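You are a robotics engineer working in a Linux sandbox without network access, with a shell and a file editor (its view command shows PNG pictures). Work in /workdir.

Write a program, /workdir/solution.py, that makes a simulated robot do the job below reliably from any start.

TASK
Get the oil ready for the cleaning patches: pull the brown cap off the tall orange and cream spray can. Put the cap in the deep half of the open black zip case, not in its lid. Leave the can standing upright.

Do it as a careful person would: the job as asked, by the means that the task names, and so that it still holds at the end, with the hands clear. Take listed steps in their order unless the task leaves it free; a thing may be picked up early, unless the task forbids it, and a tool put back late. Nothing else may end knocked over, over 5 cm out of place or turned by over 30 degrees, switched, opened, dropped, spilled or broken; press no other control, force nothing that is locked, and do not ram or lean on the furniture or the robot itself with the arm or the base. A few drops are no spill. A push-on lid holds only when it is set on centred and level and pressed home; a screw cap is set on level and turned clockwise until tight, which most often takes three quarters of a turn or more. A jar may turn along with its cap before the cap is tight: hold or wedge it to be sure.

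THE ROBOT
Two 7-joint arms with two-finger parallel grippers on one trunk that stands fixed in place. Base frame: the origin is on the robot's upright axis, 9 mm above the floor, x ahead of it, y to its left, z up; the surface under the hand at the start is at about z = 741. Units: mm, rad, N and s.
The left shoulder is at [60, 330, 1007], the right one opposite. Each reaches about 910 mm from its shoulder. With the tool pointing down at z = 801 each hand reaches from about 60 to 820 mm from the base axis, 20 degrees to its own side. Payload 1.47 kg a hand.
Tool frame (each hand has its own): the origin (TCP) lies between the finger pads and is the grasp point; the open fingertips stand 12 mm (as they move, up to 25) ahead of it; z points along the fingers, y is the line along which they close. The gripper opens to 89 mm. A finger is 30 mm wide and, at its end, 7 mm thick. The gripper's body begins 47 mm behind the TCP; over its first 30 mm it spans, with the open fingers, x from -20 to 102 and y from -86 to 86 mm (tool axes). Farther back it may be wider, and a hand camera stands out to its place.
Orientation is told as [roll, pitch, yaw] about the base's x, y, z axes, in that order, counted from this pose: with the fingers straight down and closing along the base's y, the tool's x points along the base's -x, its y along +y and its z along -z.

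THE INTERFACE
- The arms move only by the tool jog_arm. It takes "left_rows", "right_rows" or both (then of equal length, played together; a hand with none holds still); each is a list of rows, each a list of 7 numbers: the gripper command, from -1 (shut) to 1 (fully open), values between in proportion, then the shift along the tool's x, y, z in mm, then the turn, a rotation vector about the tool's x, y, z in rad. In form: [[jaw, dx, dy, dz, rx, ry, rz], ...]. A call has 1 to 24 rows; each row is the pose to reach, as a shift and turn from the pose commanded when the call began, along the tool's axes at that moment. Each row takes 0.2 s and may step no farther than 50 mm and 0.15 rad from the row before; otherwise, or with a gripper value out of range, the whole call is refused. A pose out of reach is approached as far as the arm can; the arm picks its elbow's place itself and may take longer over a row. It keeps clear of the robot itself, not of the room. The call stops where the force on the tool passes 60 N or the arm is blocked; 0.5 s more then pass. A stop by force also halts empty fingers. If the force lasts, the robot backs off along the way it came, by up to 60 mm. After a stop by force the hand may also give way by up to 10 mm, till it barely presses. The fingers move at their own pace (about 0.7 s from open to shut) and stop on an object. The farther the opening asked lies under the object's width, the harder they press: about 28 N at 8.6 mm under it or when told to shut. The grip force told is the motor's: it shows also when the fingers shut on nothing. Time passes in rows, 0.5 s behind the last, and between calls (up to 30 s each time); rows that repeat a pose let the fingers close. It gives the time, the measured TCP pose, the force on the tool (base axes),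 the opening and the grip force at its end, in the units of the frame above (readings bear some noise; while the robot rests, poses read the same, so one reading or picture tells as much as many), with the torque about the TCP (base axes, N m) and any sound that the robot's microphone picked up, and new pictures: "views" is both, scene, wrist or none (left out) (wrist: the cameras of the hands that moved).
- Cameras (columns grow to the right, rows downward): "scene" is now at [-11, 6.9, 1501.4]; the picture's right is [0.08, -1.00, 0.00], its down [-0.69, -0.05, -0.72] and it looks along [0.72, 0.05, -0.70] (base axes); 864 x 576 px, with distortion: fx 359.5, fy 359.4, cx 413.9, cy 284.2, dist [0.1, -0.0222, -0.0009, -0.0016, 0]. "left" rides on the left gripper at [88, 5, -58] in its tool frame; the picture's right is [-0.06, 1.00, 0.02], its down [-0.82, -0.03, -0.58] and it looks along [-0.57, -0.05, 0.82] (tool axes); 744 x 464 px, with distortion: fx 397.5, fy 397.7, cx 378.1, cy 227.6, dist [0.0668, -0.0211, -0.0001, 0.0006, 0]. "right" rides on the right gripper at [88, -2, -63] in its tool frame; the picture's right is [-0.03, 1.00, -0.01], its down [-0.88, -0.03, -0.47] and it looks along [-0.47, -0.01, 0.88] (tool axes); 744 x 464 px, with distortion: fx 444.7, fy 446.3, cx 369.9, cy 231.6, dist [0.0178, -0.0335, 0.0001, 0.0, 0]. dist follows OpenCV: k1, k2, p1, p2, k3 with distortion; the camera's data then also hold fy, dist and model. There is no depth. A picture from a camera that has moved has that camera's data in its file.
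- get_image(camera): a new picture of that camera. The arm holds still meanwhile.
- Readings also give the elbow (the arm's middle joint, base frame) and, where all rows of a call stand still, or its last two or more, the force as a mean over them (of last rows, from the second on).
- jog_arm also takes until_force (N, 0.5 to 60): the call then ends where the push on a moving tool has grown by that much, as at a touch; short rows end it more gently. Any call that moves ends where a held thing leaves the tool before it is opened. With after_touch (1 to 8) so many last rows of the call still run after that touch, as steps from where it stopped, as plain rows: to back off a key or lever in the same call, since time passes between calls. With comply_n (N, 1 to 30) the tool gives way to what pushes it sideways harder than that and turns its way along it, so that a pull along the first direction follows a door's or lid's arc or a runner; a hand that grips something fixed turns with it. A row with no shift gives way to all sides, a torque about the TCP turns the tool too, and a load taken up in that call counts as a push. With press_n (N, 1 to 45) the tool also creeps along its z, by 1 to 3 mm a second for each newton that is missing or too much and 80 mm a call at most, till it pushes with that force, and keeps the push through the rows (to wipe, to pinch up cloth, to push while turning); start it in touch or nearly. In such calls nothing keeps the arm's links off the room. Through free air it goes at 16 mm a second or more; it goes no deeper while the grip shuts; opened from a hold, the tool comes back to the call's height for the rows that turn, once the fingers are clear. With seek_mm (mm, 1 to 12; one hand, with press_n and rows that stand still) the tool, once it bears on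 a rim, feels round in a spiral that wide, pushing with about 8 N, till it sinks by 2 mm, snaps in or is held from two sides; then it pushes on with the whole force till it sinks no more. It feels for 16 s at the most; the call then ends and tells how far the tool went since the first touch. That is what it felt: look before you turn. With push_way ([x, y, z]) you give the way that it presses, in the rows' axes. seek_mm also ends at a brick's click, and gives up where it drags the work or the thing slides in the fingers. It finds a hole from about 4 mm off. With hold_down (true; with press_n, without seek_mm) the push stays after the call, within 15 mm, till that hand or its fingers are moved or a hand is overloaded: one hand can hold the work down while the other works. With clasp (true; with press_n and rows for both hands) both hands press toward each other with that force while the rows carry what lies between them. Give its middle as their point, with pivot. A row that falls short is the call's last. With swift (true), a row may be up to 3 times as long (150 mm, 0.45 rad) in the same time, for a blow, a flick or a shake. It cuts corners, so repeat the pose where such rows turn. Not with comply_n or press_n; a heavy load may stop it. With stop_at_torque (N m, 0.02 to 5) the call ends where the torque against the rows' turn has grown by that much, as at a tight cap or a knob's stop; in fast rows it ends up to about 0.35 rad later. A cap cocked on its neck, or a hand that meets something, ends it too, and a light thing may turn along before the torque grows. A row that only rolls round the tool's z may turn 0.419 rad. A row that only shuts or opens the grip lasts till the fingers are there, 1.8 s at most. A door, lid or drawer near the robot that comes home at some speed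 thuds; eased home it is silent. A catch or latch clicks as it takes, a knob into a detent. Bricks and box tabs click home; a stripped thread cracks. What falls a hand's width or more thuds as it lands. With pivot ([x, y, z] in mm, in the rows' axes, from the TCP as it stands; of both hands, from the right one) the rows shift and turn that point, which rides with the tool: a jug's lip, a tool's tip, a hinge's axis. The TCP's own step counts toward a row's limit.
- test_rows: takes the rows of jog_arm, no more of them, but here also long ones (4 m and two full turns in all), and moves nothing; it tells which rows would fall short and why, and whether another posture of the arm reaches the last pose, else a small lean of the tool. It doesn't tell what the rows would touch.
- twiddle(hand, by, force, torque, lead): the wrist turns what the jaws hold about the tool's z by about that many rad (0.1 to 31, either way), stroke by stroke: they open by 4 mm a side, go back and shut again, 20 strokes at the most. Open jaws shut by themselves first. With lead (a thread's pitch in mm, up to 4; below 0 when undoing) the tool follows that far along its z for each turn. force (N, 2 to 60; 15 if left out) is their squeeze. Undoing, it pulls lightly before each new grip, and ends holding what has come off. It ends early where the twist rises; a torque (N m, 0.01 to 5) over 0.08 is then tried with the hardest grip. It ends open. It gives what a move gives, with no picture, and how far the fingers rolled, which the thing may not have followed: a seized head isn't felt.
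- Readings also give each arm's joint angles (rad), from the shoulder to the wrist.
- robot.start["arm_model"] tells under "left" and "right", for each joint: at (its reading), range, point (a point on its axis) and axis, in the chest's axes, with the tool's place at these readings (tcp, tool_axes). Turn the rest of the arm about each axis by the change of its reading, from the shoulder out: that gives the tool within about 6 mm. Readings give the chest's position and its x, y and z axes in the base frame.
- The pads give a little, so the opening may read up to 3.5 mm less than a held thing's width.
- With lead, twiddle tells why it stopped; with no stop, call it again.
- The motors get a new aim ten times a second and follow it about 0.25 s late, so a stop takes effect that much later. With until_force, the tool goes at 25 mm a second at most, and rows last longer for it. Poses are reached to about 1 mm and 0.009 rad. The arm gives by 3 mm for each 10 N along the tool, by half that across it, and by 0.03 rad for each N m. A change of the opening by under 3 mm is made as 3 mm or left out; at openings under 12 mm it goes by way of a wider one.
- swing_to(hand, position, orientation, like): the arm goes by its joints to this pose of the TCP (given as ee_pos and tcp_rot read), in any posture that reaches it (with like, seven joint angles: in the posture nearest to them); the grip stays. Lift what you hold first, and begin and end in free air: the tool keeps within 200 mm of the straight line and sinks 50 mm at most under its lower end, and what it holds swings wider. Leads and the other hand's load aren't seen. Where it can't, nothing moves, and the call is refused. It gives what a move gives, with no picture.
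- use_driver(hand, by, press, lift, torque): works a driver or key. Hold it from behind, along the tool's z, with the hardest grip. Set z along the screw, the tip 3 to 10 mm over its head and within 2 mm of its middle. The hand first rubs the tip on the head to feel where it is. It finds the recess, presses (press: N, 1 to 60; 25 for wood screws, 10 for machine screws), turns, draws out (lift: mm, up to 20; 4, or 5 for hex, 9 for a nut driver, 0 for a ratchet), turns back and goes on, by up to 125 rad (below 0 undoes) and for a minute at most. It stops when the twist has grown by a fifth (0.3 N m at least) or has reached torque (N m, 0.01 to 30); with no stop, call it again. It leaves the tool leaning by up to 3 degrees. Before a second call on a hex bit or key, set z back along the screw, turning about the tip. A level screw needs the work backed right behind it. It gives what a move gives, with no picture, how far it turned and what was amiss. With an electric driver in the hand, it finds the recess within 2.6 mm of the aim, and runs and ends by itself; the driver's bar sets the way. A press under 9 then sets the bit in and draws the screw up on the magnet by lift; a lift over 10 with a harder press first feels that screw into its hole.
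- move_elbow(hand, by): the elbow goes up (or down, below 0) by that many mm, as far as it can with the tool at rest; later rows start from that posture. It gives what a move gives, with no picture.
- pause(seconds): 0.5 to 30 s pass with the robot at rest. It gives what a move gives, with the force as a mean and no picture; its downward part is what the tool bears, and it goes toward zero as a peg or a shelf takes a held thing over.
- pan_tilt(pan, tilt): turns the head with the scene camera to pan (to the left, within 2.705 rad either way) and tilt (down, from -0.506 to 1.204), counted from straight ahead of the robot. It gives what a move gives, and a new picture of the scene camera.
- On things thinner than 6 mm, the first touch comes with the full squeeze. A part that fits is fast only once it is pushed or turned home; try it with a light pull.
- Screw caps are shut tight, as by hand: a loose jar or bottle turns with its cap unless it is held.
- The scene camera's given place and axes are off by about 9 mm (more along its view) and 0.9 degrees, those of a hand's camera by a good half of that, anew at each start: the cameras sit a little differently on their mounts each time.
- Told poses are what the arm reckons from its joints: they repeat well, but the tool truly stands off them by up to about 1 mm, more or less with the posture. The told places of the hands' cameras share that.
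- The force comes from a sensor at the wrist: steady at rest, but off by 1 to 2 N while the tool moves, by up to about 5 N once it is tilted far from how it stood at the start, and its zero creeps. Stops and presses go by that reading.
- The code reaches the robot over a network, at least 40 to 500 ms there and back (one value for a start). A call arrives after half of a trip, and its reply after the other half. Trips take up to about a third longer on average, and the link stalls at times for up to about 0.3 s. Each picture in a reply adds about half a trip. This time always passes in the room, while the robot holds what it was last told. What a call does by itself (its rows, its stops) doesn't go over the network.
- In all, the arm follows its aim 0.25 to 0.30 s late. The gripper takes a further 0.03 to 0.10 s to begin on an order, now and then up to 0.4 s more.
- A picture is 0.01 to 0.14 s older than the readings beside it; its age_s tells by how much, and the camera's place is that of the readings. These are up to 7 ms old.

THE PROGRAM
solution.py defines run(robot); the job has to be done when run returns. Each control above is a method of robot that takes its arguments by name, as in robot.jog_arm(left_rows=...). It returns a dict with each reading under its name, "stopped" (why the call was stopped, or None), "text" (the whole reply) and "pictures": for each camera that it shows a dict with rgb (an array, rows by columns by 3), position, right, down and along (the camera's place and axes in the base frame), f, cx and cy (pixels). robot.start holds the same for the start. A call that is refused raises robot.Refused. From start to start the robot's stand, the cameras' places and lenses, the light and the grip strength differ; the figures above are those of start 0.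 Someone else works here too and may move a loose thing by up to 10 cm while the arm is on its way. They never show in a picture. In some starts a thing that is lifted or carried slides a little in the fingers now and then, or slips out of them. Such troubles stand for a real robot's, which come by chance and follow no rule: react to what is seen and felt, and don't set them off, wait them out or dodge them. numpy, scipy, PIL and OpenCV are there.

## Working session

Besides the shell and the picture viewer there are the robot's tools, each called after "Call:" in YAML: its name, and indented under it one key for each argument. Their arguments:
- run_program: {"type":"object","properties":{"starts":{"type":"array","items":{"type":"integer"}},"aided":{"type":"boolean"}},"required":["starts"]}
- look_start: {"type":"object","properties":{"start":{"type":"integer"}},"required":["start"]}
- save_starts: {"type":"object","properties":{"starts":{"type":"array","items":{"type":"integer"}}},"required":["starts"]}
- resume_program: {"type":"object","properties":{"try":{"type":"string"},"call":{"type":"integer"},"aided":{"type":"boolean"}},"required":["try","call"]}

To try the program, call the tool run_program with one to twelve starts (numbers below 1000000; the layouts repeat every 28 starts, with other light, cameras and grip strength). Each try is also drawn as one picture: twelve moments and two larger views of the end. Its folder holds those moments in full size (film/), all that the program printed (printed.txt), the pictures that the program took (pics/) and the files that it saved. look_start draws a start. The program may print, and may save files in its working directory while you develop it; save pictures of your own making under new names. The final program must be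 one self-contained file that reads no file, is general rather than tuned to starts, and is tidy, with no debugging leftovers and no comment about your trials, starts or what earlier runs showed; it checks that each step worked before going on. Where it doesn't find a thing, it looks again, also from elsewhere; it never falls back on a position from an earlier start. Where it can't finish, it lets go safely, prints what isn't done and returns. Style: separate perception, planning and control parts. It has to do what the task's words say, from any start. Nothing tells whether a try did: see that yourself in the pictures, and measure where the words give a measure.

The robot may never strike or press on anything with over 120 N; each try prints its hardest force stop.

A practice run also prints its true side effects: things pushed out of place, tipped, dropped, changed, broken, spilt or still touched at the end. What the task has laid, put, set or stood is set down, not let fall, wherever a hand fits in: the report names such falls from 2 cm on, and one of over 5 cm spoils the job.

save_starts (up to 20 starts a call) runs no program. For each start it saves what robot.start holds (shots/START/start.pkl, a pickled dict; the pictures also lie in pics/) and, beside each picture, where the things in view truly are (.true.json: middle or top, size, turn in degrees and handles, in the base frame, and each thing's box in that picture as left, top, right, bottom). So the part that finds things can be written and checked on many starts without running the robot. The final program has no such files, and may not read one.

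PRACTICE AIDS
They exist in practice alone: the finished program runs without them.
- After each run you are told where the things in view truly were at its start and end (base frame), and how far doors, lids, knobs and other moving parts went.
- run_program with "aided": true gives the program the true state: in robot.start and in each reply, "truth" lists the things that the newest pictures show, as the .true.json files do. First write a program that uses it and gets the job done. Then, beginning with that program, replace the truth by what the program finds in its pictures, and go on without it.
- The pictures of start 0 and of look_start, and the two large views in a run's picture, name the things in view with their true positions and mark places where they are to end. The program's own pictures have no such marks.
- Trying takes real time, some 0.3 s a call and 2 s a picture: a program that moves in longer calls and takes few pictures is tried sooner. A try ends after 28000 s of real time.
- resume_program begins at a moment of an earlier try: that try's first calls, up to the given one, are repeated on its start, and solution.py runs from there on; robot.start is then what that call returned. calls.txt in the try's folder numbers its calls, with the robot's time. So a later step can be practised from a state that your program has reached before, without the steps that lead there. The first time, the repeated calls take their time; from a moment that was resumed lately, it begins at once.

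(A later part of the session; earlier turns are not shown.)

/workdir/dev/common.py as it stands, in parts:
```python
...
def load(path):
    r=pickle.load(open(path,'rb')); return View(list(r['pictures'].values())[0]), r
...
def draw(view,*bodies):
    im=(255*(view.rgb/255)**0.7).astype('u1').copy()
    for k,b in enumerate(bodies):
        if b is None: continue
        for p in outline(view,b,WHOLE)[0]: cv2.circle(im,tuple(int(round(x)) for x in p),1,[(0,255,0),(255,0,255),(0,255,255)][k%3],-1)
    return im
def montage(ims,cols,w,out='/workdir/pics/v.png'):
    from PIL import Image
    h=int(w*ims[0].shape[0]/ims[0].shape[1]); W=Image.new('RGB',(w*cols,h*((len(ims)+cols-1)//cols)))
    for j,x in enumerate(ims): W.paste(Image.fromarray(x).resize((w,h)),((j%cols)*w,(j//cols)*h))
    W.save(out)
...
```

```bash
cd /workdir && cat src/c_perc1.py src/c_perc2.py; cat dev/wrap.py; cat dev/mk.sh dev/lg.sh; cat dev/common.py
```

```text
# ---- The held can: its label shows how far it has slid through the fingers ----------------------------

def unrolled(view, can, heights, spread):
    """The print on the can's wall, to this angle each side of the camera, and its heights in view."""
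    front, side = facing(view, can.foot, can.axis)
    angles = np.arange(-spread, spread, 1 / RADIUS)[:, None]
    wall = can.at(heights[:, None, None]) + RADIUS * (np.cos(angles) * front + np.sin(angles) * side)
    tone, seen = view.tones_at(wall)
    rows = seen.all(axis=1)
    light = tone[rows, :, LIGHT].astype(np.float32)
    return ndimage.gaussian_filter(light, 1.5) - ndimage.gaussian_filter(light, (7.0, 1.5)), heights[rows]


class Label:
    """The print on the side of the can that faces the hand, taken from a view of the whole can."""

    def __init__(self, view, can):
        self.picture, self.heights = unrolled(view, can, np.arange(can.length), 1.25)

    def slide(self, view, expected, part, most):
        """How far the can lies under its expected place, as this part of it shows; None if unclear."""
        front, _ = facing(view, expected.foot, expected.axis)
        best, best_mark = None, 0.45
        for nearer in np.arange(-9.0, 9.1, 3.0):
            can = replace(expected, foot=expected.foot + nearer * front)
            patch, heights = unrolled(view, can, np.arange(*part), 0.7)
            if 20 < len(heights) < len(self.heights):
                marks = cv2.matchTemplate(self.picture, patch, cv2.TM_CCOEFF_NORMED).max(axis=1)
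                slides = self.heights[:len(marks)] - heights[0]
                marks[slides > most] = 0.0
                if marks.max() > best_mark:
                    best, best_mark = slides[marks.argmax()], marks.max()
        return best

# ---- A hand camera's true place, from the open fingertips that it sees --------------------------------

def fingertip_edges(gap):
    """Points on the outline of the open fingertips in the tool frame, and points just off each."""
    edges = [((-14.5, 0, -6), (-14.5, 0, 8), (-1, 0, 0), 6), ((-12, 0, 11), (12, 0, 11), (0, 0, 1), 10),
             ((15, 2.5, 11), (15, 6, 11), (0, 0, 1), 5), ((15, 7, 9), (15, 7, -2), (0, 1, 0), 8)]
    points = np.concatenate([np.linspace(first, last, n) for first, last, _, n in edges]) + [0, gap / 2, 0]
    along = np.concatenate([[np.subtract(last, first)] * n for first, last, _, n in edges])
    outward = np.concatenate([[way] * n for _, _, way, n in edges])
    return [np.concatenate([part, part * [1, -1, 1]]) for part in (points, unit(along), outward)]


def camera_error(view, gap):
    """What to add to the told place of a camera that is given in the tool frame, and the fit's share."""
    points, along, outward = fingertip_edges(gap)
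    pixels = view.project(points)
    normals = unit(view.project(points + along) - pixels)[:, ::-1] * [1, -1]
    normals *= np.sign(np.sum(normals * (view.project(points + outward) - pixels), axis=1, keepdims=True))
    across = np.arange(-13.0, 13.1)
    shifts = np.stack(np.meshgrid(across, across, 2 * across), axis=-1).reshape(-1, 3) @ view.axes
    trials = view.project(points + shifts[:, None])
    step = (tones(view.colours(trials + 4 * normals)) - tones(view.colours(trials - 4 * normals)))[..., LIGHT]
    shift = shifts[np.where(view.shows(trials), ramp(step, 0.1, 0.9), 0.4).sum(axis=1).argmax()]
    change, share = snap(view, lambda c: (view.project(points + shift + c), normals), 3, 6.0, DARKER)
    return -(shift + change), share


class HandCamera:
    """Turns a hand's pictures into views, with the camera's place put right."""

    def __init__(self, picture, pose):
        self.mounted = View(picture)
        self.mounted.eye = pose.axes.T @ (self.mounted.eye - pose.place)
        self.mounted.axes = self.mounted.axes @ pose.axes
        self.error, self.share = np.zeros(3), 0.6

    def calibrate(self, picture, gap):
        """Add a picture of the open fingers. They stay dark while what lies behind them changes."""
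        if self.share < 0.9:
            self.mounted.rgb = np.maximum(self.mounted.rgb, View(picture).rgb)
            error, share = camera_error(self.mounted, gap)
            if share > self.share:
                self.error, self.share = error, share

    def view(self, picture, pose):
        view = View(picture)
        view.eye = view.eye + pose.axes @ self.error
        return view


# ---- The bench seen from straight above: the case, the tin in it and free room ------------------------

@dataclass(frozen=True)
class Case:
    """The middle of the case's deep half, and the bearing from its lid to there."""
    middle: np.ndarray
    yaw: float


def square_outline(middle, yaw):
    """Points round a half of the case, with their outward normals."""
    normals = np.repeat(heading(yaw + np.arange(4) * np.pi / 2), 13, axis=0)
    spread = np.tile(np.linspace(-0.38, 0.38, 13), 4)[:, None] * np.cross(UP, normals)
    return middle + CASE_HALF * (normals / 2 + spread), normals


def outline_marks(light, step, points, normals, reach, contrast):
    """At each cell of a plan, the share of an outline about it at which the light rises outward."""
    size = int(np.abs(points[:, :2]).max() / step + reach / step + 2)
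    padded = np.pad(light, size, constant_values=np.nan)

    def seen_from(offset):
        row, column = np.rint(offset[:2] / step).astype(int) + size
        return padded[row:row + light.shape[0], column:column + light.shape[1]]

    total = np.zeros_like(light)
    for point, normal in zip(points, normals):
        rise = seen_from(point + reach * normal) - seen_from(point - reach * normal)
        total += np.nan_to_num(np.clip(rise / contrast, -1.0, 1.0))
    return total / len(points)


def plan_of(view, area, z, step):
    """A grid of points at one height and the light seen at each; not a number where out of view."""
    grid = level_grid(area, z, step)
    tone, seen = view.tones_at(grid)
    return grid, np.where(seen, ndimage.gaussian_filter(tone[..., LIGHT], 0.7), np.nan)


def find_case(view, area, z):
    """The open case is two dark-rimmed squares side by side; the deep half is the darker one."""
    step = 4.0
    grid, light = plan_of(view, area, z, step)
    best, best_mark = None, 0.6
    for yaw in np.radians(np.arange(0, 180, 4)):
        halves = [way * CASE_HALF / 2 * heading(yaw) for way in (1, -1)]
        points, normals = np.concatenate([square_outline(half, yaw) for half in halves], axis=1)
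        outer = np.abs(points @ heading(yaw)) > 5
        marks = outline_marks(light, step, points[outer], normals[outer], 7.0, 0.4)
        if marks.max() > best_mark:
            best, best_mark = grid[peak(marks)] + halves, marks.max()
    if best is None:
        return None
    deep, lid = sorted(best, key=lambda half: np.nanpercentile(light[flat_distance(grid, half) < 60], 30))
    return Case(deep, bearing(deep - lid))


def find_tin(view, near, reach):
    """The tin's lid, a level disc lighter than the case's lining, within reach of a point."""
    step = 1.5
    spokes = heading(np.linspace(0, 2 * np.pi, 40, endpoint=False))
    best, best_mark = None, 0.45
    for rise in np.linspace(-0.14, 0.14, 9) * (view.eye[2] - near[2]):
        grid, light = plan_of(view, around(near, reach + TIN_RADIUS + 5), near[2] + rise, step)
        marks = outline_marks(light, step, TIN_RADIUS * spokes, -spokes, 2.5, 0.2)
        if marks.max() > best_mark:
            best, best_mark = grid[peak(marks)], marks.max()
    if best is None:
        return None
    lid, share = fit(view, Cylinder(best, UP, 0.0, TIN_RADIUS), 3.0, inside=LIGHTER)
    return lid.foot if share > 0.55 and flat_distance(lid.foot, near) < reach else None


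def find_deep_half(view, case):
    """The case again, from a near view of the dark square of its deep half; None if that is not there."""
    step = 2.0
    grid, light = plan_of(view, around(case.middle, CASE_HALF), case.middle[2], step)
    best, best_mark = None, 0.35
    for yaw in case.yaw + np.radians(np.arange(-12, 13, 4)):
        marks = outline_marks(light, step, *square_outline(np.zeros(3), yaw), 9.0, 0.8)
        marks[flat_distance(grid, case.middle) > 55] = 0.0
        if marks.max() > best_mark:
            best, best_mark = Case(grid[peak(marks)], yaw), marks.max()
    return best


def free_room(view, z):
    """A grid of points on the bench, and how far each lies from any dark thing or marked edge."""
    step = 4.0
    grid = level_grid(BENCH_AREA, z, step)
    tone, seen = view.tones_at(grid)
    edges = np.linalg.norm([ndimage.gaussian_gradient_magnitude(tone[..., k], 1.2) for k in range(3)], axis=0)
    dark = tone[..., LIGHT] < np.percentile(tone[..., LIGHT][seen], 80) - 0.9
    return grid, step * ndimage.distance_transform_edt(seen & (edges < 0.07) & ~dark)




# ---- dev wrapper: logs every call ----
import pickle, traceback, time as _time
_run = run
LOG = open('log.txt', 'w', buffering=1)
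np.set_printoptions(precision=1, suppress=True, linewidth=250)
def _short(x):
    if isinstance(x, Cylinder): return f'Cyl({x.foot},{np.round(100*x.axis).astype(int)})'
    if isinstance(x, Case): return f'Case({x.middle},{np.degrees(x.yaw):.0f})'
    if isinstance(x, tuple): return '(' + ', '.join(map(_short, x)) + ')'
    if isinstance(x, float): return f'{x:.2f}'
    return str(x)
_depth = [0]
def _traced(name, f):
    def g(*a, **k):
        _depth[0] += 1; t = _time.process_time()
        try: r = f(*a, **k)
        finally: _depth[0] -= 1
        if not _depth[0]: print(f'     > {name} {_short(r)} {_time.process_time()-t:.1f}s', file=LOG)
        return r
    return g
for _n in 'find_can find_cap fit find_case find_tin find_deep_half camera_error work_spot confirm_cap newly_brown'.split():
    if _n in globals(): globals()[_n] = _traced(_n, globals()[_n])
Label.slide = _traced('slide', Label.slide)
def _step(name, f):
    def g(*a, **k):
        print('==', name, file=LOG)
        try: return f(*a, **k)
        except Trouble as t: print('!! TROUBLE', t, file=LOG); raise
    return g
for _n in 'take_can close_in move_can stand_can release_can pull_cap locate_case stow_cap pick_up_cap clear_hands erect_can let_go'.split():
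    if hasattr(Job, _n): setattr(Job, _n, _step(_n, getattr(Job, _n)))
class _Spy:
    def __init__(s, r): s.r = r; s.start = r.start; s.Refused = r.Refused; s.n = 0
    def __getattr__(s, name):
        def f(**k):
            if 'HOOK' in globals(): k = HOOK(s, name, k) or k
            r = getattr(s.r, name)(**k); s.n += 1
            line = f'{s.n} {name} '
            for h in ('left', 'right'):
                if h + '_rows' in k and name == 'jog_arm' or k.get('hand') == h:
                    line += f"{h[0].upper()} t{r['time_s']} {r[h+'_ee_pos']} {np.round(r[h+'_tcp_rot'],2).tolist()} F{r[h+'_force']} gap {r[h+'_finger_gap']} {r[h+'_finger_force']} q{np.array(r[h+'_joint angles'])} el{np.round(r[h+'_elbow']).astype(int)}"
            if r.get('stopped'): line += ' STOP ' + r['stopped'][:110]
            if r.get('heard'): line += ' HEARD ' + str(r['heard'])
            if name == 'test_rows': line += r['text'][:300]
            print(line, k.get('camera', ''), file=LOG)
            if r.get('pictures'): pickle.dump(r, open(f'p{s.n:03d}.pkl', 'wb'))
            if r.get('truth'): print('        truth', [(t['name'][-7:], t['centre'], t.get('tilt')) for t in r['truth'] if t['name'] in ('gun oil can', 'gun oil can cap', 'patch tin lid') and 'centre' in t], file=LOG)
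            return r
        return f
def run(robot):
    pickle.dump(robot.start, open('p000.pkl', 'wb'))
    try: _run(_Spy(robot))
    except Exception: traceback.print_exc(file=LOG); raise
#!/bin/bash
# mk.sh [extra dev files]: builds solution.py from src plus the given dev files
cd /workdir && cat src/*.py "$@" > solution.py && python -m py_compile solution.py && rm -rf __pycache__ && wc -l solution.py
#!/bin/bash
sed 's/ q\[.*el\[[^]]*\]//; s/jog_arm //; s/stopped in row/r/; s/: the force on the tool changed.*//; s/\.0\([],]\)/\1/g; s/, / /g' $1/log.txt | awk '/truth/{ if ($0!=last) print; last=$0; next} {print}' | tr -d "'" | cut -c1-220
import pickle, json, glob, time, sys
import numpy as np
np.set_printoptions(precision=1,suppress=True,linewidth=220)
exec(''.join(open(f).read() for f in sorted(glob.glob('/workdir/src/*.py'))))
RUNS=[0,1,2,4,5,6,7,8,9,10,11,12]
def load(path):
    r=pickle.load(open(path,'rb')); return View(list(r['pictures'].values())[0]), r
def tr(things,name):
    t=[t for t in things if t['name']==name and 'centre' in t]
    return np.array([*t[0]['centre'][:2],t[0]['foot_top_z'][0]]) if t else None
def start_truth(i): return json.load(open(f'/workdir/shots/{i}/pics/000_scene.true.json'))['things']
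def draw(view,*bodies):
    im=(255*(view.rgb/255)**0.7).astype('u1').copy()
    for k,b in enumerate(bodies):
        if b is None: continue
        for p in outline(view,b,WHOLE)[0]: cv2.circle(im,tuple(int(round(x)) for x in p),1,[(0,255,0),(255,0,255),(0,255,255)][k%3],-1)
    return im
def montage(ims,cols,w,out='/workdir/pics/v.png'):
    from PIL import Image
    h=int(w*ims[0].shape[0]/ims[0].shape[1]); W=Image.new('RGB',(w*cols,h*((len(ims)+cols-1)//cols)))
    for j,x in enumerate(ims): W.paste(Image.fromarray(x).resize((w,h)),((j%cols)*w,(j//cols)*h))
    W.save(out)
def mount(i,h):
    s=pickle.load(open(f'/workdir/shots/{i}/start.pkl','rb')); v0=View(s['pictures'][h])
    R=Rotation.from_euler('xyz',s[h+'_tcp_rot']).as_matrix()@TOOL_DOWN
    return R.T@(v0.eye-s[h+'_ee_pos']), v0.axes@R
def tool_of(i,h,v):
    e,C=mount(i,h); Rt=v.axes.T@C; return Pose(v.eye-Rt@e,Rt)
def calib(i,h,paths):
    e,C=mount(i,h); pics=[list(pickle.load(open(p,'rb'))['pictures'].values())[0] for p in paths]
    pics.append(pickle.load(open(f'/workdir/shots/{i}/start.pkl','rb'))['pictures'][h])
    p=dict(pics[0],rgb=np.max([q['rgb'] for q in pics],axis=0),position=e,right=C[0],down=C[1],along=C[2])
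    return camera_error(View(p),88.8)
def loadc(i,h,path,err):
    v,r=load(path); T=tool_of(i,h,v); v.eye=v.eye+T.axes@err; return v,r,T
```

```bash
cd /workdir && ls runs | tail -20; dev/lg.sh runs/013_start94 > /tmp/94.txt; wc /tmp/94.txt; head -c 14000 /tmp/94.txt
```

```text
010_start56
010_start57
010_start58
010_start60
010_start61
010_start62
010_start63
011_start58
012_start58
012_start84
012_start85
012_start87
012_start89
012_start90
013_start85
013_start89
013_start91
013_start92
013_start93
013_start94
  396  3827 20601 /tmp/94.txt
== clear_hands
1 L t4.5 [389.5 479.5 1090.4] [-0 0 1.95] F[0.1 -0.4 0] gap 88.8 0.1 
        truth [(oil can [896 -185 831] 0) (tin lid [309 215 784] 0)]
2 R t6.9 [349.2 -400.3 1079.3] [0 -0.47 -0] F[-0.1 0.2 0.3] gap 88.8 0.0 
        truth [(oil can [896 -185 831] 0)]
3 pan_tilt  
4 pan_tilt  
     > work_spot [ 424. -160.  748.] 0.0s
== locate_case
5 pan_tilt  
     > find_case Case([341.3 237.5 779. ],92) 0.6s
6 L t14.0 [372.5 240.9 977] [0 0.3 -3.14] F[-0.1 0.2 0.2] gap 88.8 0.1 
        truth [(oil can [896 -185 831] 0) (tin lid [309 215 784] 0)]
7 get_image  left
     > camera_error ([-1.6  1.6  0.8] 1.00) 0.2s
     > find_deep_half Case([310.3 236.5 779. ],96) 0.0s
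     > find_tin [307.1 214.9 785.1] 0.1s
== take_can
8 L t17.9 [390.3 479.9 1090.7] [0 0 1.94] F[-0.1 -0.2 0] gap 88.8 0.1 
        truth [(oil can [896 -185 831] 0)]
9 pan_tilt  
     > find_can Cyl([ 910.5 -184.7  742.6],[  0   0 100]) 0.4s
10 R t22.6 [685.1 -221.4 928] [0 -1 0.17] F[1.2 -0.2 1] gap 88.8 0.0 
        truth [(oil can [896 -185 831] 0) (can cap [896 -184 911] 0)]
11 get_image  right
     > camera_error ([ 1.4 -1.4  2.1] 1.00) 0.2s
     > find_can Cyl([ 900.2 -181.5  760.2],[  0   0 100]) 1.0s
== close_in
12 R t26.0 [779.5 -203.7 906] [0 -1 0.18] F[1.2 -0.1 0.8] gap 88.8 0.1 
13 get_image  right
     > find_can Cyl([ 897.9 -183.2  759.4],[  0   0 100]) 1.2s
14 R t31.6 [840.5 -192.9 873.8] [0 -1 0.18] F[0.9 0 1.1] gap 88.8 0.0 
15 get_image  right
     > fit (Cyl([ 898.  -184.2  759.4],[  0   0 100]) 1.00) 0.1s
16 R t34.2 [878.6 -187.4 854.9] [0 -1 0.18] F[0.9 -0.3 0.8] gap 88.8 0.0 
17 get_image  right
     > fit (Cyl([ 898.5 -184.   759.4],[  0   0 100]) 0.90) 0.1s
18 R t35.6 [890.3 -186 853.3] [0 -1 0.17] F[1.4 0.2 0.5] gap 88.8 0.0 
19 R t37.6 [890.3 -185.9 853.6] [-0 -1 0.17] F[1.2 0 1.1] gap 52.9 27.8 
        truth [(oil can [897 -185 831] 0) (can cap [897 -185 911] 0)]
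== move_can
20 R t39.3 [891 -185.8 903] [0 -0.99 0.18] F[1.2 0 -1.2] gap 52.4 28.0 
        truth [(oil can [897 -185 850] 0) (can cap [897 -185 930] 0)]
21 get_image  right
     > slide 32.00 0.0s
== stand_can
22 R t42.1 [890.5 -186 884.2] [0 -0.99 0.18] F[1.2 -0.6 0.5] gap 52.4 28.5 STOP r 10 (right hand)
        truth [(oil can [896 -185 831] 0) (can cap [897 -185 912] 0)]
23 R t43.4 [890.2 -186.1 884] [0 -1 0.18] F[1 -0.4 1.8] gap 52.4 28.3 STOP r 4 (right hand)
        truth [(oil can [896 -186 831] 0) (can cap [896 -185 911] 0)]
24 get_image  right
     > slide 31.00 0.0s
== release_can
25 R t44.9 [891.1 -186 884.3] [-0 -1 0.18] F[0.9 -0.1 0.3] gap 64.7 0.1 
        truth [(oil can [896 -186 831] 0) (can cap [896 -186 911] 0)]
26 R t46.3 [891.1 -186 884.3] [-0 -1 0.18] F[1 -0.3 0.3] gap 88.8 0.1 
27 R t48.3 [833 -196.1 922.8] [-0 -1 0.18] F[1.4 -0.1 0.7] gap 88.8 0.0 
== close_in
28 R t49.5 [776.9 -206 902.1] [0 -0.99 0.17] F[1.4 0.2 0.8] gap 88.8 0.1 
29 get_image  right
     > find_can Cyl([ 897.6 -184.5  759.3],[  0   0 100]) 1.2s
30 R t54.4 [840.3 -194 874.2] [-0 -1 0.17] F[1.4 0.1 1] gap 88.8 0.0 
31 get_image  right
     > fit (Cyl([ 897.9 -185.6  759.3],[  0   0 100]) 1.00) 0.1s
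32 R t57.0 [878 -188.6 854.4] [0 -1 0.17] F[0.8 0.3 0.9] gap 88.8 0.0 
33 get_image  right
     > fit (Cyl([ 898.7 -185.5  759.3],[  0   0 100]) 0.90) 0.1s
34 R t58.4 [890.8 -187.5 854.4] [0 -0.99 0.17] F[1.2 -0.2 1] gap 88.8 0.0 
35 R t59.8 [890.4 -187.1 854.2] [0 -0.99 0.17] F[1 0.1 1] gap 52.4 27.9 
        truth [(oil can [896 -186 831] 0) (can cap [897 -187 912] 0)]
36 R t61.5 [890.6 -186.1 902] [0 -0.99 0.17] F[1.3 -0.2 -1.5] gap 52.4 28.0 
        truth [(oil can [897 -185 859] 1) (can cap [897 -186 939] 1)]
37 get_image  right
     > slide 21.00 0.0s
38 R t63.1 [851.7 -192.9 923.4] [0 -0.99 0.17] F[1.2 -0.1 -1.9] gap 52.4 28.0 
        truth [(oil can [858 -192 880] 1) (can cap [858 -193 960] 1)]
39 get_image  right
     > slide 22.00 0.0s
== stand_can
40 R t66.2 [852.2 -193.2 899.9] [0 -1 0.17] F[0.9 0 2.2] gap 52.4 27.7 STOP r 12 (right hand)
        truth [(oil can [858 -192 857] 1) (can cap [858 -193 937] 1)]
41 R t67.4 [851.1 -193.3 900] [0 -0.99 0.18] F[1.4 -0.1 2.1] gap 52.4 27.9 STOP r 3 (right hand)
        truth [(oil can [857 -193 857] 1) (can cap [857 -193 937] 1)]
42 get_image  right
     > slide 21.00 0.0s
43 R t68.8 [851.5 -192.5 922.9] [0 -0.99 0.18] F[0.9 -0.1 -1.1] gap 52.4 27.8 
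        truth [(oil can [858 -192 880] 1) (can cap [858 -192 960] 1)]
44 get_image  right
     > slide 21.00 0.0s
45 R t70.4 [812.8 -199.4 923] [0 -1 0.17] F[1.1 -0.2 -1] gap 52.4 27.8 
        truth [(oil can [819 -199 880] 1) (can cap [819 -200 960] 1)]
46 get_image  right
        truth [(oil can [819 -199 879] 1) (can cap [819 -200 960] 1)]
     > slide 22.00 0.0s
== stand_can
47 R t73.5 [813 -199.4 898.7] [0 -1 0.17] F[1.1 0.1 -1] gap 52.4 27.9 STOP r 12 (right hand)
        truth [(oil can [819 -199 855] 1) (can cap [819 -200 936] 1)]
48 R t79.0 [813.1 -199.6 874.9] [0 -1 0.16] F[1.2 0.1 -0.9] gap 52.4 27.5 
        truth [(oil can [819 -199 832] 1) (can cap [819 -200 912] 1)]
49 R t80.2 [813.3 -199.6 874.4] [0 -1 0.17] F[1 0 0.3] gap 52.4 28.3 STOP r 3 (right hand)
        truth [(oil can [819 -199 831] 1) (can cap [819 -200 911] 1)]
50 R t81.5 [812.6 -199.4 874.5] [0 -1 0.17] F[1.4 0 1.3] gap 52.4 28.0 STOP r 3 (right hand)
        truth [(oil can [819 -199 831] 1) (can cap [818 -200 911] 1)]
51 get_image  right
     > slide 22.00 0.0s
== release_can
52 R t82.9 [812.6 -199.4 874.6] [0 -1 0.17] F[1.2 -0.1 0.9] gap 64.7 0.2 
        truth [(oil can [819 -198 831] 0) (can cap [819 -198 911] 0)]
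53 R t84.4 [812.6 -198.6 874.5] [0 -1 0.17] F[1 0 1] gap 88.8 0.1 
54 R t86.2 [754 -209.1 912.2] [0 -1 0.17] F[1.4 0.1 0.9] gap 88.8 0.0 
== close_in
55 R t87.3 [698.9 -218.9 902.2] [0 -1 0.17] F[1.4 0 0.8] gap 88.8 0.1 
56 get_image  right
     > find_can Cyl([ 826.6 -195.9  762.3],[  0   0 100]) 1.3s
57 R t92.4 [770 -205.7 876.8] [0 -0.99 0.17] F[1.2 -0.1 0.8] gap 88.8 0.1 
58 get_image  right
     > fit (Cyl([ 820.9 -197.8  762.3],[  0   0 100]) 0.98) 0.1s
59 R t94.8 [801.3 -201.9 857.6] [0 -1 0.18] F[1.3 -0.1 0.8] gap 88.8 0.0 
60 get_image  right
     > fit (Cyl([ 820.7 -198.   762.3],[  0   0 100]) 1.00) 0.1s
61 R t96.2 [813.1 -199 857.4] [0 -1 0.17] F[1.2 -0.1 0.9] gap 88.8 0.0 
62 R t98.2 [813 -198.8 857.8] [0 -1 0.17] F[1.4 -0.1 0.8] gap 52.4 27.7 
        truth [(oil can [819 -198 831] 0) (can cap [819 -199 911] 0)]
63 R t99.7 [812.4 -199.9 904.9] [0 -1 0.17] F[1 -0.1 -1] gap 52.4 28.1 
        truth [(oil can [818 -199 831] 1) (can cap [818 -200 912] 1)]
64 get_image  right
        truth [(oil can [818 -199 831] 1) (can cap [819 -200 912] 1)]
     > slide 48.00 0.0s
65 R t101.7 [773.2 -206 953.3] [-0.02 -0.99 0.19] F[1.4 -0.4 -1.3] gap 52.4 27.7 
        truth [(oil can [779 -206 879] 0) (can cap [779 -206 960] 0)]
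66 get_image  right
     > slide 49.00 0.0s
== stand_can
67 R t106.8 [773.8 -205.6 905.1] [-0.01 -0.99 0.19] F[1 -0.1 0.7] gap 52.4 27.4 STOP r 21 (right hand)
        truth [(oil can [779 -205 831] 0) (can cap [779 -205 912] 0)]
68 R t108.1 [773.6 -205.4 905] [-0.01 -0.99 0.19] F[1.2 0.2 1.3] gap 52.4 27.9 STOP r 3 (right hand)
        truth [(oil can [779 -205 831] 0) (can cap [779 -205 911] 0)]
69 get_image  right
     > slide 49.00 0.0s
== release_can
70 R t109.5 [773.5 -206.3 905] [-0.01 -0.99 0.19] F[0.9 -0.2 1] gap 64.7 0.0 
        truth [(oil can [779 -205 831] 0) (can cap [779 -204 911] 0)]
71 R t110.7 [773.5 -206.3 905] [-0.01 -0.99 0.19] F[1 -0.2 1] gap 88.8 0.0 
72 R t112.6 [716 -216.1 943] [-0.01 -0.99 0.19] F[1.5 -0.1 0.6] gap 88.8 0.1 
== close_in
73 R t113.6 [660 -225.3 906.4] [0 -1 0.17] F[0.8 -0.3 1] gap 88.8 0.1 
74 get_image  right
     > find_can Cyl([ 786.2 -202.   761.7],[  0   0 100]) 1.1s
75 R t118.6 [729.1 -211.9 876] [0 -1 0.17] F[1.4 0 0.5] gap 88.8 0.0 
76 get_image  right
     > fit (Cyl([ 781.  -204.1  761.7],[  0   0 100]) 0.98) 0.1s
77 R t121.0 [760.8 -208 856.3] [0 -0.99 0.16] F[1.2 -0.4 1] gap 88.8 0.0 
78 get_image  right
     > fit (Cyl([ 780.7 -203.7  761.7],[  0   0 100]) 1.00) 0.1s
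79 R t122.5 [773.3 -204.5 857.4] [0 -0.99 0.17] F[1.3 0.2 0.6] gap 88.8 0.1 
80 R t124.5 [773.3 -205 857.1] [0 -0.99 0.17] F[1.3 -0.2 1] gap 52.4 27.3 
        truth [(oil can [779 -205 831] 0) (can cap [779 -205 911] 0)]
81 R t126.0 [772.9 -205.6 904.5] [0 -0.99 0.17] F[1.2 -0.2 -1.5] gap 52.4 27.7 
        truth [(oil can [781 -204 837] 1) (can cap [781 -206 917] 1)]
82 get_image  right
     > slide 42.00 0.0s
83 R t128.6 [735.1 -213.7 947.5] [-0 -0.99 0.23] F[0.8 -0.2 2.5] gap 52.1 26.3 
        truth [(oil can [751 -212 831] 1) (can cap [751 -211 911] 1)]
84 get_image  right
     > slide 92.00 0.0s
== stand_can
85 R t129.5 [734.9 -213.7 947.8] [-0 -0.99 0.23] F[1.1 0.2 2.3] gap 52.1 26.9 STOP r 1 (right hand)
        truth [(oil can [751 -212 831] 1) (can cap [751 -211 912] 1)]
86 R t130.3 [734.9 -213.7 947.8] [-0 -0.99 0.23] F[1.1 0.3 1.2] gap 52.1 25.9 STOP r 1 (right hand)
87 get_image  right
     > slide 92.00 0.0s
== release_can
88 R t132.5 [734.9 -213.7 947.9] [-0 -0.99 0.23] F[1.1 0.2 1] gap 64.1 0.0 
        truth [(oil can [751 -213 831] 0) (can cap [751 -213 911] 0)]
89 R t133.7 [734.7 -213.5 948.8] [-0 -0.99 0.23] F[1.1 0.3 0.8] gap 88.8 0.0 
90 R t135.6 [677.5 -226.1 987] [-0 -1 0.23] F[1 0.1 0.8] gap 88.8 0.1 
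== close_in
91 R t136.8 [622 -239.1 905.7] [-0 -1 0.23] F[1 0.3 1] gap 88.8 0.0 
92 get_image  right
     > find_can Cyl([ 759.1 -210.1  761.7],[  0   0 100]) 1.9s
93 R t143.0 [702.5 -220.9 875.8] [-0 -0.99 0.17] F[1.2 -0.2 0.9] gap 88.8 0.0 
94 get_image  right
     > fit (Cyl([ 753.6 -212.2  761.7],[  0   0 100]) 1.00) 0.1s
95 R t145.4 [733.7 -215.2 856.9] [-0 -0.99 0.17] F[0.9 -0.3 0.5] gap 88.8 0.0 
96 get_image  right
     > fit (Cyl([ 752.9 -212.4  761.7],[  0   0 100]) 1.00) 0.1s
97 R t146.8 [745.6 -213.8 856.6] [0.01 -1 0.16] F[1 0.2 0.9] gap 88.8 0.0 
98 R t148.3 [745.5 -213.7 856.8] [0.01 -1 0.16] F[1.1 0.3 1] gap 52.1 28.0 
        truth [(oil can [751 -213 831] 0) (can cap [751 -213 912] 0)]
99 R t149.9 [733.7 -212.8 905.3] [-0 -1 0.23] F[1.3 -0.1 -1.4] gap 52.1 27.8 
        truth [(oil can [739 -212 879] 1) (can cap [740 -212 960] 1)]
100 get_image  right
        truth [(oil can [739 -212 879] 0) (can cap [740 -212 960] 0)]
     > slide 0.00 0.0s
101 R t151.7 [696.2 -223.1 904.4] [0.01 -1 0.42] F[1 -0.1 -1.2] gap 52.1 27.7 
        truth [(oil can [702 -221 879] 0) (can cap [702 -221 959] 0)]
102 get_image  right
     > slide -1.00 0.0s
103 R t153.3 [657.2 -228.3 904.5] [-0 -0.99 0.54] F[0.9 -0.4 -0.9] gap 52.1 28.2 
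        truth [(oil can [662 -226 879] 0) (can cap [663 -226 960] 0)]
104 get_image  right
        truth [(oil can [663 -226 879] 0) (can cap [663 -226 959] 0)]
     > slide -1.00 0.0s
105 R t154.7 [623.6 -221.2 905] [-0 -0.99 0.62] F[1.1 -0.2 -1.7] gap 52.1 27.9 
        truth [(oil can [629 -218 880] 0) (can cap [629 -218 960] 0)]
106 get_image  right
        truth [(oil can [628 -218 880] 0) (can cap [629 -217 960] 0)]
     > slide -1.00 0.0s
107 R t156.1 [589.4 -211.3 904.7] [-0 -0.99 0.71] F[0.6 -0.9 -1.1] gap 52.1 28.3 
        truth [(oil can [594 -208 880] 1) (can cap [595 -207 960] 1)]
108 get_image  right
        truth [(oil can [594 -208 879] 1) (can cap [595 -207 960] 1)]
     > slide 0.00 0.0s
109 R t157.5 [556 -203 904.6] [0.01 -1 0.75] F[1 -0.1 -1.4] gap 52.1 27.9 
        truth [(oil can [560 -199 880] 0) (can cap [561 -199 960] 0)]
110 get_image  right
        truth [(oil can [560 -199 880] 0) (can cap [560 -199 960] 0)]
     > slide -1.00 0.0s
111 R t158.9 [521.3 -193.9 904.4] [-0.01 -1 0.85] F[0.8 -0.1 -1.5] gap 52.1 28.2 
        truth [(oil can [525 -190 879] 0) (can cap [525 -189 960] 0)]
112 get_image  right
        truth [(oil can [525 -189 880] 0) (can cap [525 -189 960] 0)]
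     > slide -1.00 0.0s
113 R t160.3 [487.4 -184.7 905.4] [0 -0.99 0.93] F[0.9 -0.2 -1.4] gap 52.1 28.0 
        truth [(oil can [491 -180 881] 0) (can cap [492 -180 961] 0)]
114 get_image  right
     > slide 0.00 0.0s
115 R t161.8 [454.9 -176.7 904.2] [0.01 -1 1] F[1 0.1 -1.1] gap 52.1 28.2 
        truth [(oil can [458 -171 880] 0) (can cap [458 -171 960] 0)]
116 get_image  right
     > slide -1.00 0.0s
117 R t163.2 [420.1 -166.9 904.6] [-0.01 -1 1.13] F[0.5 -0.2 -1.1] gap 52.1 28.2 
        truth [(oil can [423 -161 880] 0) (can cap [423 -161 960] 0)]
118 get_image  right
     > slide -1.00 0.0s
== stand_can
119 R t167.0 [420.5 -166.4 868.8] [-0.01 -1 1.13] F[0.8 0.1 -1.5] gap 52.1 28.3 
        truth [(oil can [423 -161 844] 0) (can cap [423 -161 925] 0)]
120 R t171.5 [420.5 -167.3 851.6] [-0 -1 1.12] F[0.6 -0.3 0.4] gap 52.1 27.9 STOP r 20 (right hand)
        truth [(oil can [423 -161 827] 0) (can cap [423 -161 907] 0)]
121 get_image  right
     > slide 0.00 0.0s
== pull_cap
122 L t176.3 [425.6 -160.3 1000.3] [-0 0 -2.02] F[0.1 0.1 0.2] gap 88.8 0.0 
        truth [(oil can [423 -161 827] 0) (can cap [423 -161 907] 0) (tin lid [309 215 784] 0)]
123 get_image  left
     > confirm_cap Cyl([ 423.4 -159.8  885.5],[  0   0 100]) 0.1s
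124 L t180.6 [422.3 -159.7 917.4] [0 -0 -2.03] F[0.1 -0.1 -0.2] gap 88.8 0.1 
125 L t182.0 [422.7 -159.7 917.9] [0.01 -0 -2.03] F[2.3 -0.4 2] gap 52.1 28.4 
        truth [(oil can [422 -161 827] 0) (can cap [422 -161 907] 0) (tin lid [309 215 784] 0)]
126 L t184.7 [422.9 -160 940.5] [-0 0 -2.02] F[0.1 0 -0.5] gap 52.1 27.9 HEARD pop 
        truth [(oil can [423 -162 827] 0) (can cap [422 -161 930] 1) (tin lid [309 215 784] 0)]
127 L t186.1 [423.3 -159.8 977.8] [-0 0 -2.02] F[0.2 -0.1 -0.5] gap 49.6 19.7 
        truth [(oil can [423 -162 827] 0) (can cap [422 -161 968] 1) (tin lid [309 215 784] 0)]
== stow_cap
128 L t190.2 [294.1 215.9 914.1] [-0 0 3.14] F[-0.1 -0.1 -0.2] gap 44.8 26.5 
        truth [(oil can [423 -162 827] 0) (can cap [293 216 907] 1) (tin lid [309 215 784] 0)]
129 get_image  left
     > find_tin [307.6 215.  785.4] 0.1s
130 L t191.6 [309.4 220.9 857.8] [0 0 3.14] F[0.1 -0.2 -0.2] gap 44.8 25.6 
        truth [(oil can [423 -162 827] 0) (can cap [308 221 850
```

```bash
cd /workdir; tail -c +14000 /tmp/94.txt
```

```text
0] 1) (tin lid [309 215 784] 0)]
131 L t194.7 [307.9 221.1 829.5] [0 0 -3.14] F[0.2 0 -0.2] gap 44.8 25.6 
        truth [(oil can [423 -162 827] 0) (can cap [307 221 822] 1) (tin lid [309 215 784] 0)]
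132 L t197.9 [308.4 221.7 818.9] [0 0 -3.14] F[-0.1 0.1 0.5] gap 44.8 25.6 STOP r 13 (left hand)
        truth [(oil can [423 -162 827] 0) (can cap [307 221 812] 1) (tin lid [310 215 784] 0)]
133 L t199.4 [308.4 221.7 818.8] [0 0 -3.14] F[0 0.1 -0.1] gap 64.1 0.0 
        truth [(oil can [423 -162 827] 0) (can cap [307 221 811] 0) (tin lid [310 215 784] 0)]
134 L t200.8 [307.4 221 917.3] [-0 0 3.14] F[0 0.2 -0.2] gap 64.1 0.1 
135 get_image  left
     > confirm_cap Cyl([308.1 221.1 790.3],[  0   0 100]) 0.1s
== take_can
136 L t204.5 [391.5 480 1090.2] [0 -0 1.94] F[0 0.1 -0.1] gap 64.1 0.1 
        truth [(oil can [423 -162 827] 0) (can cap [307 221 811] 0)]
137 L t205.7 [391.5 479.9 1090.1] [0 -0 1.94] F[0 0.1 -0.2] gap 88.8 0.0 
== move_can
138 R t207.4 [419.7 -167.3 905] [-0 -1 1.12] F[0.7 -0.1 -1.7] gap 52.1 27.5 
        truth [(oil can [422 -162 881] 0) (can cap [307 221 811] 0)]
139 get_image  right
        truth [(oil can [422 -162 880] 0) (can cap [307 221 811] 0)]
     > slide -1.00 0.0s
140 R t208.8 [454.1 -176.5 904] [0 -1 1.01] F[0.4 0.3 -0.9] gap 52.1 27.3 
        truth [(oil can [457 -171 880] 0) (can cap [307 221 811] 0)]
141 get_image  right
     > slide -1.00 0.0s
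142 R t210.2 [488.3 -185.7 904.9] [0 -1 0.93] F[0.7 -0.5 -1.2] gap 52.1 28.0 
        truth [(oil can [492 -181 880] 0) (can cap [307 221 811] 0)]
143 get_image  right
     > slide -1.00 0.0s
144 R t211.6 [520.6 -193.9 905] [0 -0.99 0.83] F[0.8 0 -1] gap 52.1 27.6 
        truth [(oil can [524 -189 880] 0) (can cap [307 221 811] 0)]
145 get_image  right
        truth [(oil can [524 -190 880] 0) (can cap [307 221 811] 0)]
     > slide -1.00 0.0s
146 R t213.0 [556.2 -201.7 903.8] [-0 -1 0.77] F[1 0.4 -0.9] gap 52.1 28.0 
        truth [(oil can [561 -198 879] 0)]
147 get_image  right
        truth [(oil can [560 -198 879] 0)]
     > slide -1.00 0.0s
148 R t214.4 [589.2 -211.5 904.9] [0 -0.99 0.7] F[1 -0.2 -0.7] gap 52.1 28.3 
        truth [(oil can [594 -208 880] 1)]
149 get_image  right
     > slide -1.00 0.0s
150 R t215.8 [622.8 -220.3 905] [-0 -0.99 0.62] F[0.8 -0.1 -0.9] gap 52.1 27.9 
        truth [(oil can [628 -217 880] 0)]
151 get_image  right
     > slide -1.00 0.0s
152 R t217.3 [658.2 -228.9 904.4] [0 -0.99 0.54] F[1.5 0.2 -1.2] gap 52.1 27.7 
        truth [(oil can [663 -226 879] 0)]
153 get_image  right
     > slide -1.00 0.0s
154 R t218.9 [696 -221.7 905.3] [0.01 -1 0.43] F[0.9 -0.2 -1.1] gap 52.1 28.1 
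        truth [(oil can [702 -220 880] 0)]
155 get_image  right
        truth [(oil can [702 -219 880] 0)]
     > slide -1.00 0.0s
156 R t220.5 [734.5 -212 905] [-0.01 -0.99 0.24] F[1.4 0.4 -1.2] gap 52.1 27.8 
        truth [(oil can [740 -212 879] 1)]
157 get_image  right
     > slide -1.00 0.0s
158 R t222.1 [773.6 -205.9 904.7] [0 -0.99 0.17] F[1.1 0.2 -1.2] gap 52.1 27.9 
        truth [(oil can [780 -206 879] 1)]
159 get_image  right
        truth [(oil can [779 -206 879] 1)]
     > slide 0.00 0.0s
160 R t223.7 [812.6 -199 904.4] [-0 -1 0.17] F[1.4 0.1 -0.8] gap 52.1 28.3 
        truth [(oil can [819 -199 879] 0)]
161 get_image  right
        truth [(oil can [818 -198 879] 0)]
     > slide 0.00 0.0s
162 R t225.5 [850.6 -192.3 904.4] [0 -1 0.17] F[0.9 0.5 -1] gap 52.1 28.2 
        truth [(oil can [857 -192 879] 0)]
163 get_image  right
     > slide -1.00 0.0s
164 R t227.2 [890.7 -185.4 905.3] [0 -0.99 0.17] F[1.1 0.2 -1.1] gap 52.1 28.0 
        truth [(oil can [897 -185 880] 0) (can cap [307 221 811] 0)]
165 get_image  right
     > slide -1.00 0.0s
== stand_can
166 R t231.2 [891.7 -185.4 870.3] [0 -0.99 0.17] F[1.8 0.4 0.7] gap 52.1 27.6 STOP r 15 (right hand)
        truth [(oil can [898 -185 845] 0) (can cap [307 221 811] 0)]
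167 R t232.5 [891.3 -185.8 870] [-0 -0.99 0.18] F[2.2 -0.7 3.4] gap 52.1 27.7 STOP r 4 (right hand)
        truth [(oil can [897 -185 845] 0) (can cap [307 221 811] 0)]
168 get_image  right
     > slide -1.00 0.0s
== release_can
169 R t234.4 [890.9 -185.5 869.7] [-0 -0.99 0.18] F[1.5 0.2 1.1] gap 64.7 0.1 
        truth [(oil can [1016 -225 781] 92) (can cap [307 221 811] 0)]
170 R t235.6 [890.9 -185.6 869.7] [-0 -0.99 0.18] F[1.6 0.1 0.9] gap 88.8 0.0 
171 R t237.5 [833.7 -195.7 907.2] [-0 -0.99 0.18] F[1.3 0.2 0.7] gap 88.8 0.0 
        truth [(oil can [1016 -225 781] 92)]
172 R t238.5 [776.6 -205.1 904.5] [-0 -1 0.18] F[1.4 0 1.2] gap 88.8 0.1 
173 get_image  right
     > find_can None 0.5s
174 R t240.0 [743.5 -211.4 919.5] [0.02 -0.99 0.16] F[1.8 -0.3 1.2] gap 88.8 0.1 
175 get_image  right
     > find_can None 0.5s
== clear_hands
176 R t244.0 [349.2 -398.9 1079.7] [-0.01 -0.47 0] F[0.6 -0.1 0.4] gap 88.8 0.0 
        truth [(oil can [1016 -225 781] 92) (can cap [307 221 811] 0)]
== take_can
177 pan_tilt  
     > find_can Cyl([323.5 227.4 760.5],[  0   0 100]) 0.4s
178 R t249.0 [302 0.4 946.3] [-0 -0.99 1.49] F[0.2 -0.4 0.1] gap 88.8 0.0 
        truth [(oil can [1016 -225 781] 92) (can cap [307 221 811] 0) (tin lid [310 215 784] 0)]
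179 get_image  right
     > find_can None 1.7s
180 R t251.8 [302 -13.3 952] [-0 -1 1.48] F[0.7 -0.6 0.2] gap 88.8 0.1 
!! TROUBLE the right hand fell short of its goal
== clear_hands
181 R t252.6 [303.4 -15.9 954.4] [0 -1 1.46] F[0.3 -0.3 0.1] gap 88.8 0.1 
!! TROUBLE the right hand fell short of its goal
== clear_hands
182 R t253.5 [303.1 -18.9 955.2] [0 -1 1.45] F[0.6 -0.2 0.1] gap 88.8 0.0 
!! TROUBLE the right hand fell short of its goal
== clear_hands
183 R t254.3 [304.5 -22.2 957.6] [0.02 -1 1.43] F[0.3 -0.1 0.1] gap 88.8 0.1 
!! TROUBLE the right hand fell short of its goal
== clear_hands
184 R t255.2 [304.5 -25 959.3] [0.02 -1 1.43] F[0.3 0.1 0] gap 88.8 0.0 
!! TROUBLE the right hand fell short of its goal
== clear_hands
185 R t256.0 [304.8 -27.3 961.4] [0.02 -1 1.42] F[0.3 -0.2 0.2] gap 88.8 0.0 
!! TROUBLE the right hand fell short of its goal
== clear_hands
186 R t256.9 [305 -29.6 962.8] [0.04 -1 1.39] F[0.6 -0.3 0.1] gap 88.8 0.1 
!! TROUBLE the right hand fell short of its goal
== clear_hands
187 R t257.7 [306.1 -33 964.8] [0.04 -0.99 1.39] F[0.2 -0.2 0.5] gap 88.8 0.0 
!! TROUBLE the right hand fell short of its goal
== clear_hands
188 R t258.7 [303.8 -39.2 970.6] [0.04 -0.99 1.38] F[0.5 -0.4 0.2] gap 88.8 0.3 
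!! TROUBLE the right hand fell short of its goal
== let_go
== clear_hands
189 R t259.6 [302 -47.1 978.4] [0.04 -0.98 1.36] F[0.5 -0.2 0.2] gap 88.8 0.1 
!! TROUBLE the right hand fell short of its goal
```

```bash
cd /workdir; ls runs/013_start94 | head -20; python - <<'E'
import json
for i in (0,10,4,1):
    t=json.load(open(f'shots/{i}/pics/000_scene.true.json'))['things']
    print(i)
    for x in t:
        if 'centre' in x: print('  ',x['name'],x['centre'],x.get('size'),x.get('turn'),x.get('foot_top_z'))
E
```

```text
calls.txt
film
film.png
log.txt
p000.pkl
p003.pkl
p004.pkl
p005.pkl
p007.pkl
p009.pkl
p011.pkl
p013.pkl
p015.pkl
p017.pkl
p021.pkl
p024.pkl
p029.pkl
p031.pkl
p033.pkl
p037.pkl
0
   gun oil can [901.0, -243.0, 819.0] [53.0, 53.0, 148.0] None [745.0, 893.0]
   kit case lid [376.0, 72.0, 765.0] None None None
   patch tin lid [357.0, 213.0, 772.0] [75.0, 75.0, 9.0] None [767.0, 776.0]
   lid [418.0, 196.0, 762.0] [21.0, 21.0, 20.0] None [749.0, 775.0]
   patch tin [357.0, 213.0, 761.0] [68.0, 68.0, 24.0] None [749.0, 773.0]
   cleaning kit case [379.0, 225.0, 769.0] [165.0, 150.0, 47.0] None [745.0, 792.0]
   small oil bottle [420.0, 232.0, 762.0] [27.0, 27.0, 86.0] None [745.0, 779.0]
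   muzzle guide [367.0, 272.0, 761.0] [25.0, 24.0, 40.0] None [749.0, 773.0]
   kit case zip [336.0, 314.0, 784.0] None None None
   rifle trigger [560.0, 205.0, 779.0] None None None
   air rifle [541.0, 284.0, 783.0] [854.0, 56.0, 258.0] None [679.0, 887.0]
   safety catch [629.0, 192.0, 809.0] None None None
   instruction card [485.0, 324.0, 775.0] None None None
   gun cleaning mat [588.0, 179.0, 742.0] None None None
   scope zoom ring [668.0, 244.0, 828.0] None None None
10
   gun oil can [896.0, -185.0, 831.0] [53.0, 53.0, 148.0] None [757.0, 905.0]
   safety catch [582.0, 221.0, 822.0] None None None
   rifle trigger [512.0, 227.0, 791.0] None None None
   air rifle [486.0, 304.0, 795.0] [854.0, 56.0, 258.0] None [691.0, 899.0]
   lid [372.0, 204.0, 774.0] [21.0, 21.0, 20.0] None [761.0, 787.0]
   small oil bottle [370.0, 240.0, 774.0] [27.0, 27.0, 86.0] None [758.0, 791.0]
   kit case lid [342.0, 76.0, 777.0] None None None
   patch tin lid [309.0, 215.0, 784.0] [75.0, 75.0, 9.0] None [779.0, 788.0]
   scope zoom ring [616.0, 277.0, 841.0] None None None
   eyepiece ring [656.0, 214.0, 845.0] None None None
   cleaning kit case [330.0, 229.0, 781.0] [165.0, 150.0, 47.0] None [757.0, 804.0]
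   patch tin [309.0, 215.0, 773.0] [68.0, 68.0, 24.0] None [761.0, 785.0]
   gun cleaning mat [542.0, 204.0, 754.0] None None None
   instruction card [425.0, 338.0, 788.0] None None None
   muzzle guide [313.0, 275.0, 773.0] [25.0, 24.0, 40.0] None [761.0, 785.0]
4
   gun oil can [883.0, -62.0, 819.0] [53.0, 53.0, 148.0] None [745.0, 893.0]
   kit case lid [337.0, 216.0, 765.0] None None None
   lid [371.0, 343.0, 762.0] [21.0, 21.0, 20.0] None [749.0, 775.0]
   safety catch [582.0, 354.0, 810.0] None None None
   rifle trigger [512.0, 361.0, 779.0] None None None
   air rifle [488.0, 440.0, 783.0] [854.0, 56.0, 258.0] None [679.0, 887.0]
   patch tin lid [308.0, 356.0, 772.0] [75.0, 75.0, 9.0] None [768.0, 777.0]
   small oil bottle [370.0, 379.0, 762.0] [27.0, 27.0, 86.0] None [746.0, 779.0]
   cleaning kit case [330.0, 370.0, 769.0] [165.0, 150.0, 47.0] None [745.0, 792.0]
   patch tin [308.0, 356.0, 761.0] [68.0, 68.0, 24.0] None [749.0, 773.0]
   eyepiece ring [655.0, 344.0, 833.0] None None None
   gun cleaning mat [541.0, 337.0, 742.0] None None None
   scope zoom ring [617.0, 408.0, 829.0] None None None
   muzzle guide [315.0, 416.0, 761.0] [25.0, 24.0, 40.0] None [749.0, 773.0]
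   instruction card [429.0, 476.0, 776.0] None None None
1
   gun oil can [910.0, -331.0, 819.0] [53.0, 53.0, 148.0] None [745.0, 893.0]
   patch tin lid [386.0, 148.0, 772.0] [75.0, 75.0, 9.0] None [767.0, 776.0]
   lid [448.0, 128.0, 762.0] [21.0, 21.0, 20.0] None [749.0, 775.0]
   small oil bottle [450.0, 164.0, 762.0] [27.0, 27.0, 86.0] None [745.0, 779.0]
   cleaning kit case [409.0, 159.0, 769.0] [165.0, 150.0, 47.0] None [745.0, 792.0]
   patch tin [386.0, 148.0, 761.0] [68.0, 68.0, 24.0] None [749.0, 773.0]
   muzzle guide [399.0, 207.0, 761.0] [25.0, 24.0, 40.0] None [749.0, 773.0]
   rifle trigger [589.0, 131.0, 779.0] None None None
   kit case lid [400.0, 6.0, 765.0] None None None
   kit case zip [370.0, 250.0, 784.0] None None None
   air rifle [574.0, 211.0, 783.0] [854.0, 56.0, 258.0] None [679.0, 887.0]
   instruction card [519.0, 253.0, 775.0] None None None
   safety catch [658.0, 115.0, 809.0] None None None
   scope zoom ring [699.0, 165.0, 828.0] None None None
   gun cleaning mat [616.0, 103.0, 742.0] None None None
```

```bash
cd /workdir
python - <<'E'
exec(open('dev/common.py').read())
ims=[]
for n in (13,29,39,46,51,56,74,161,165):
    v,r=load(f'runs/013_start94/p{n:03d}.pkl')
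    im=draw(v); cv2.putText(im,str(n),(10,40),0,1.3,(255,255,0),3); ims.append(im)
montage(ims,3,560)
E
```

```text
(no output)
```

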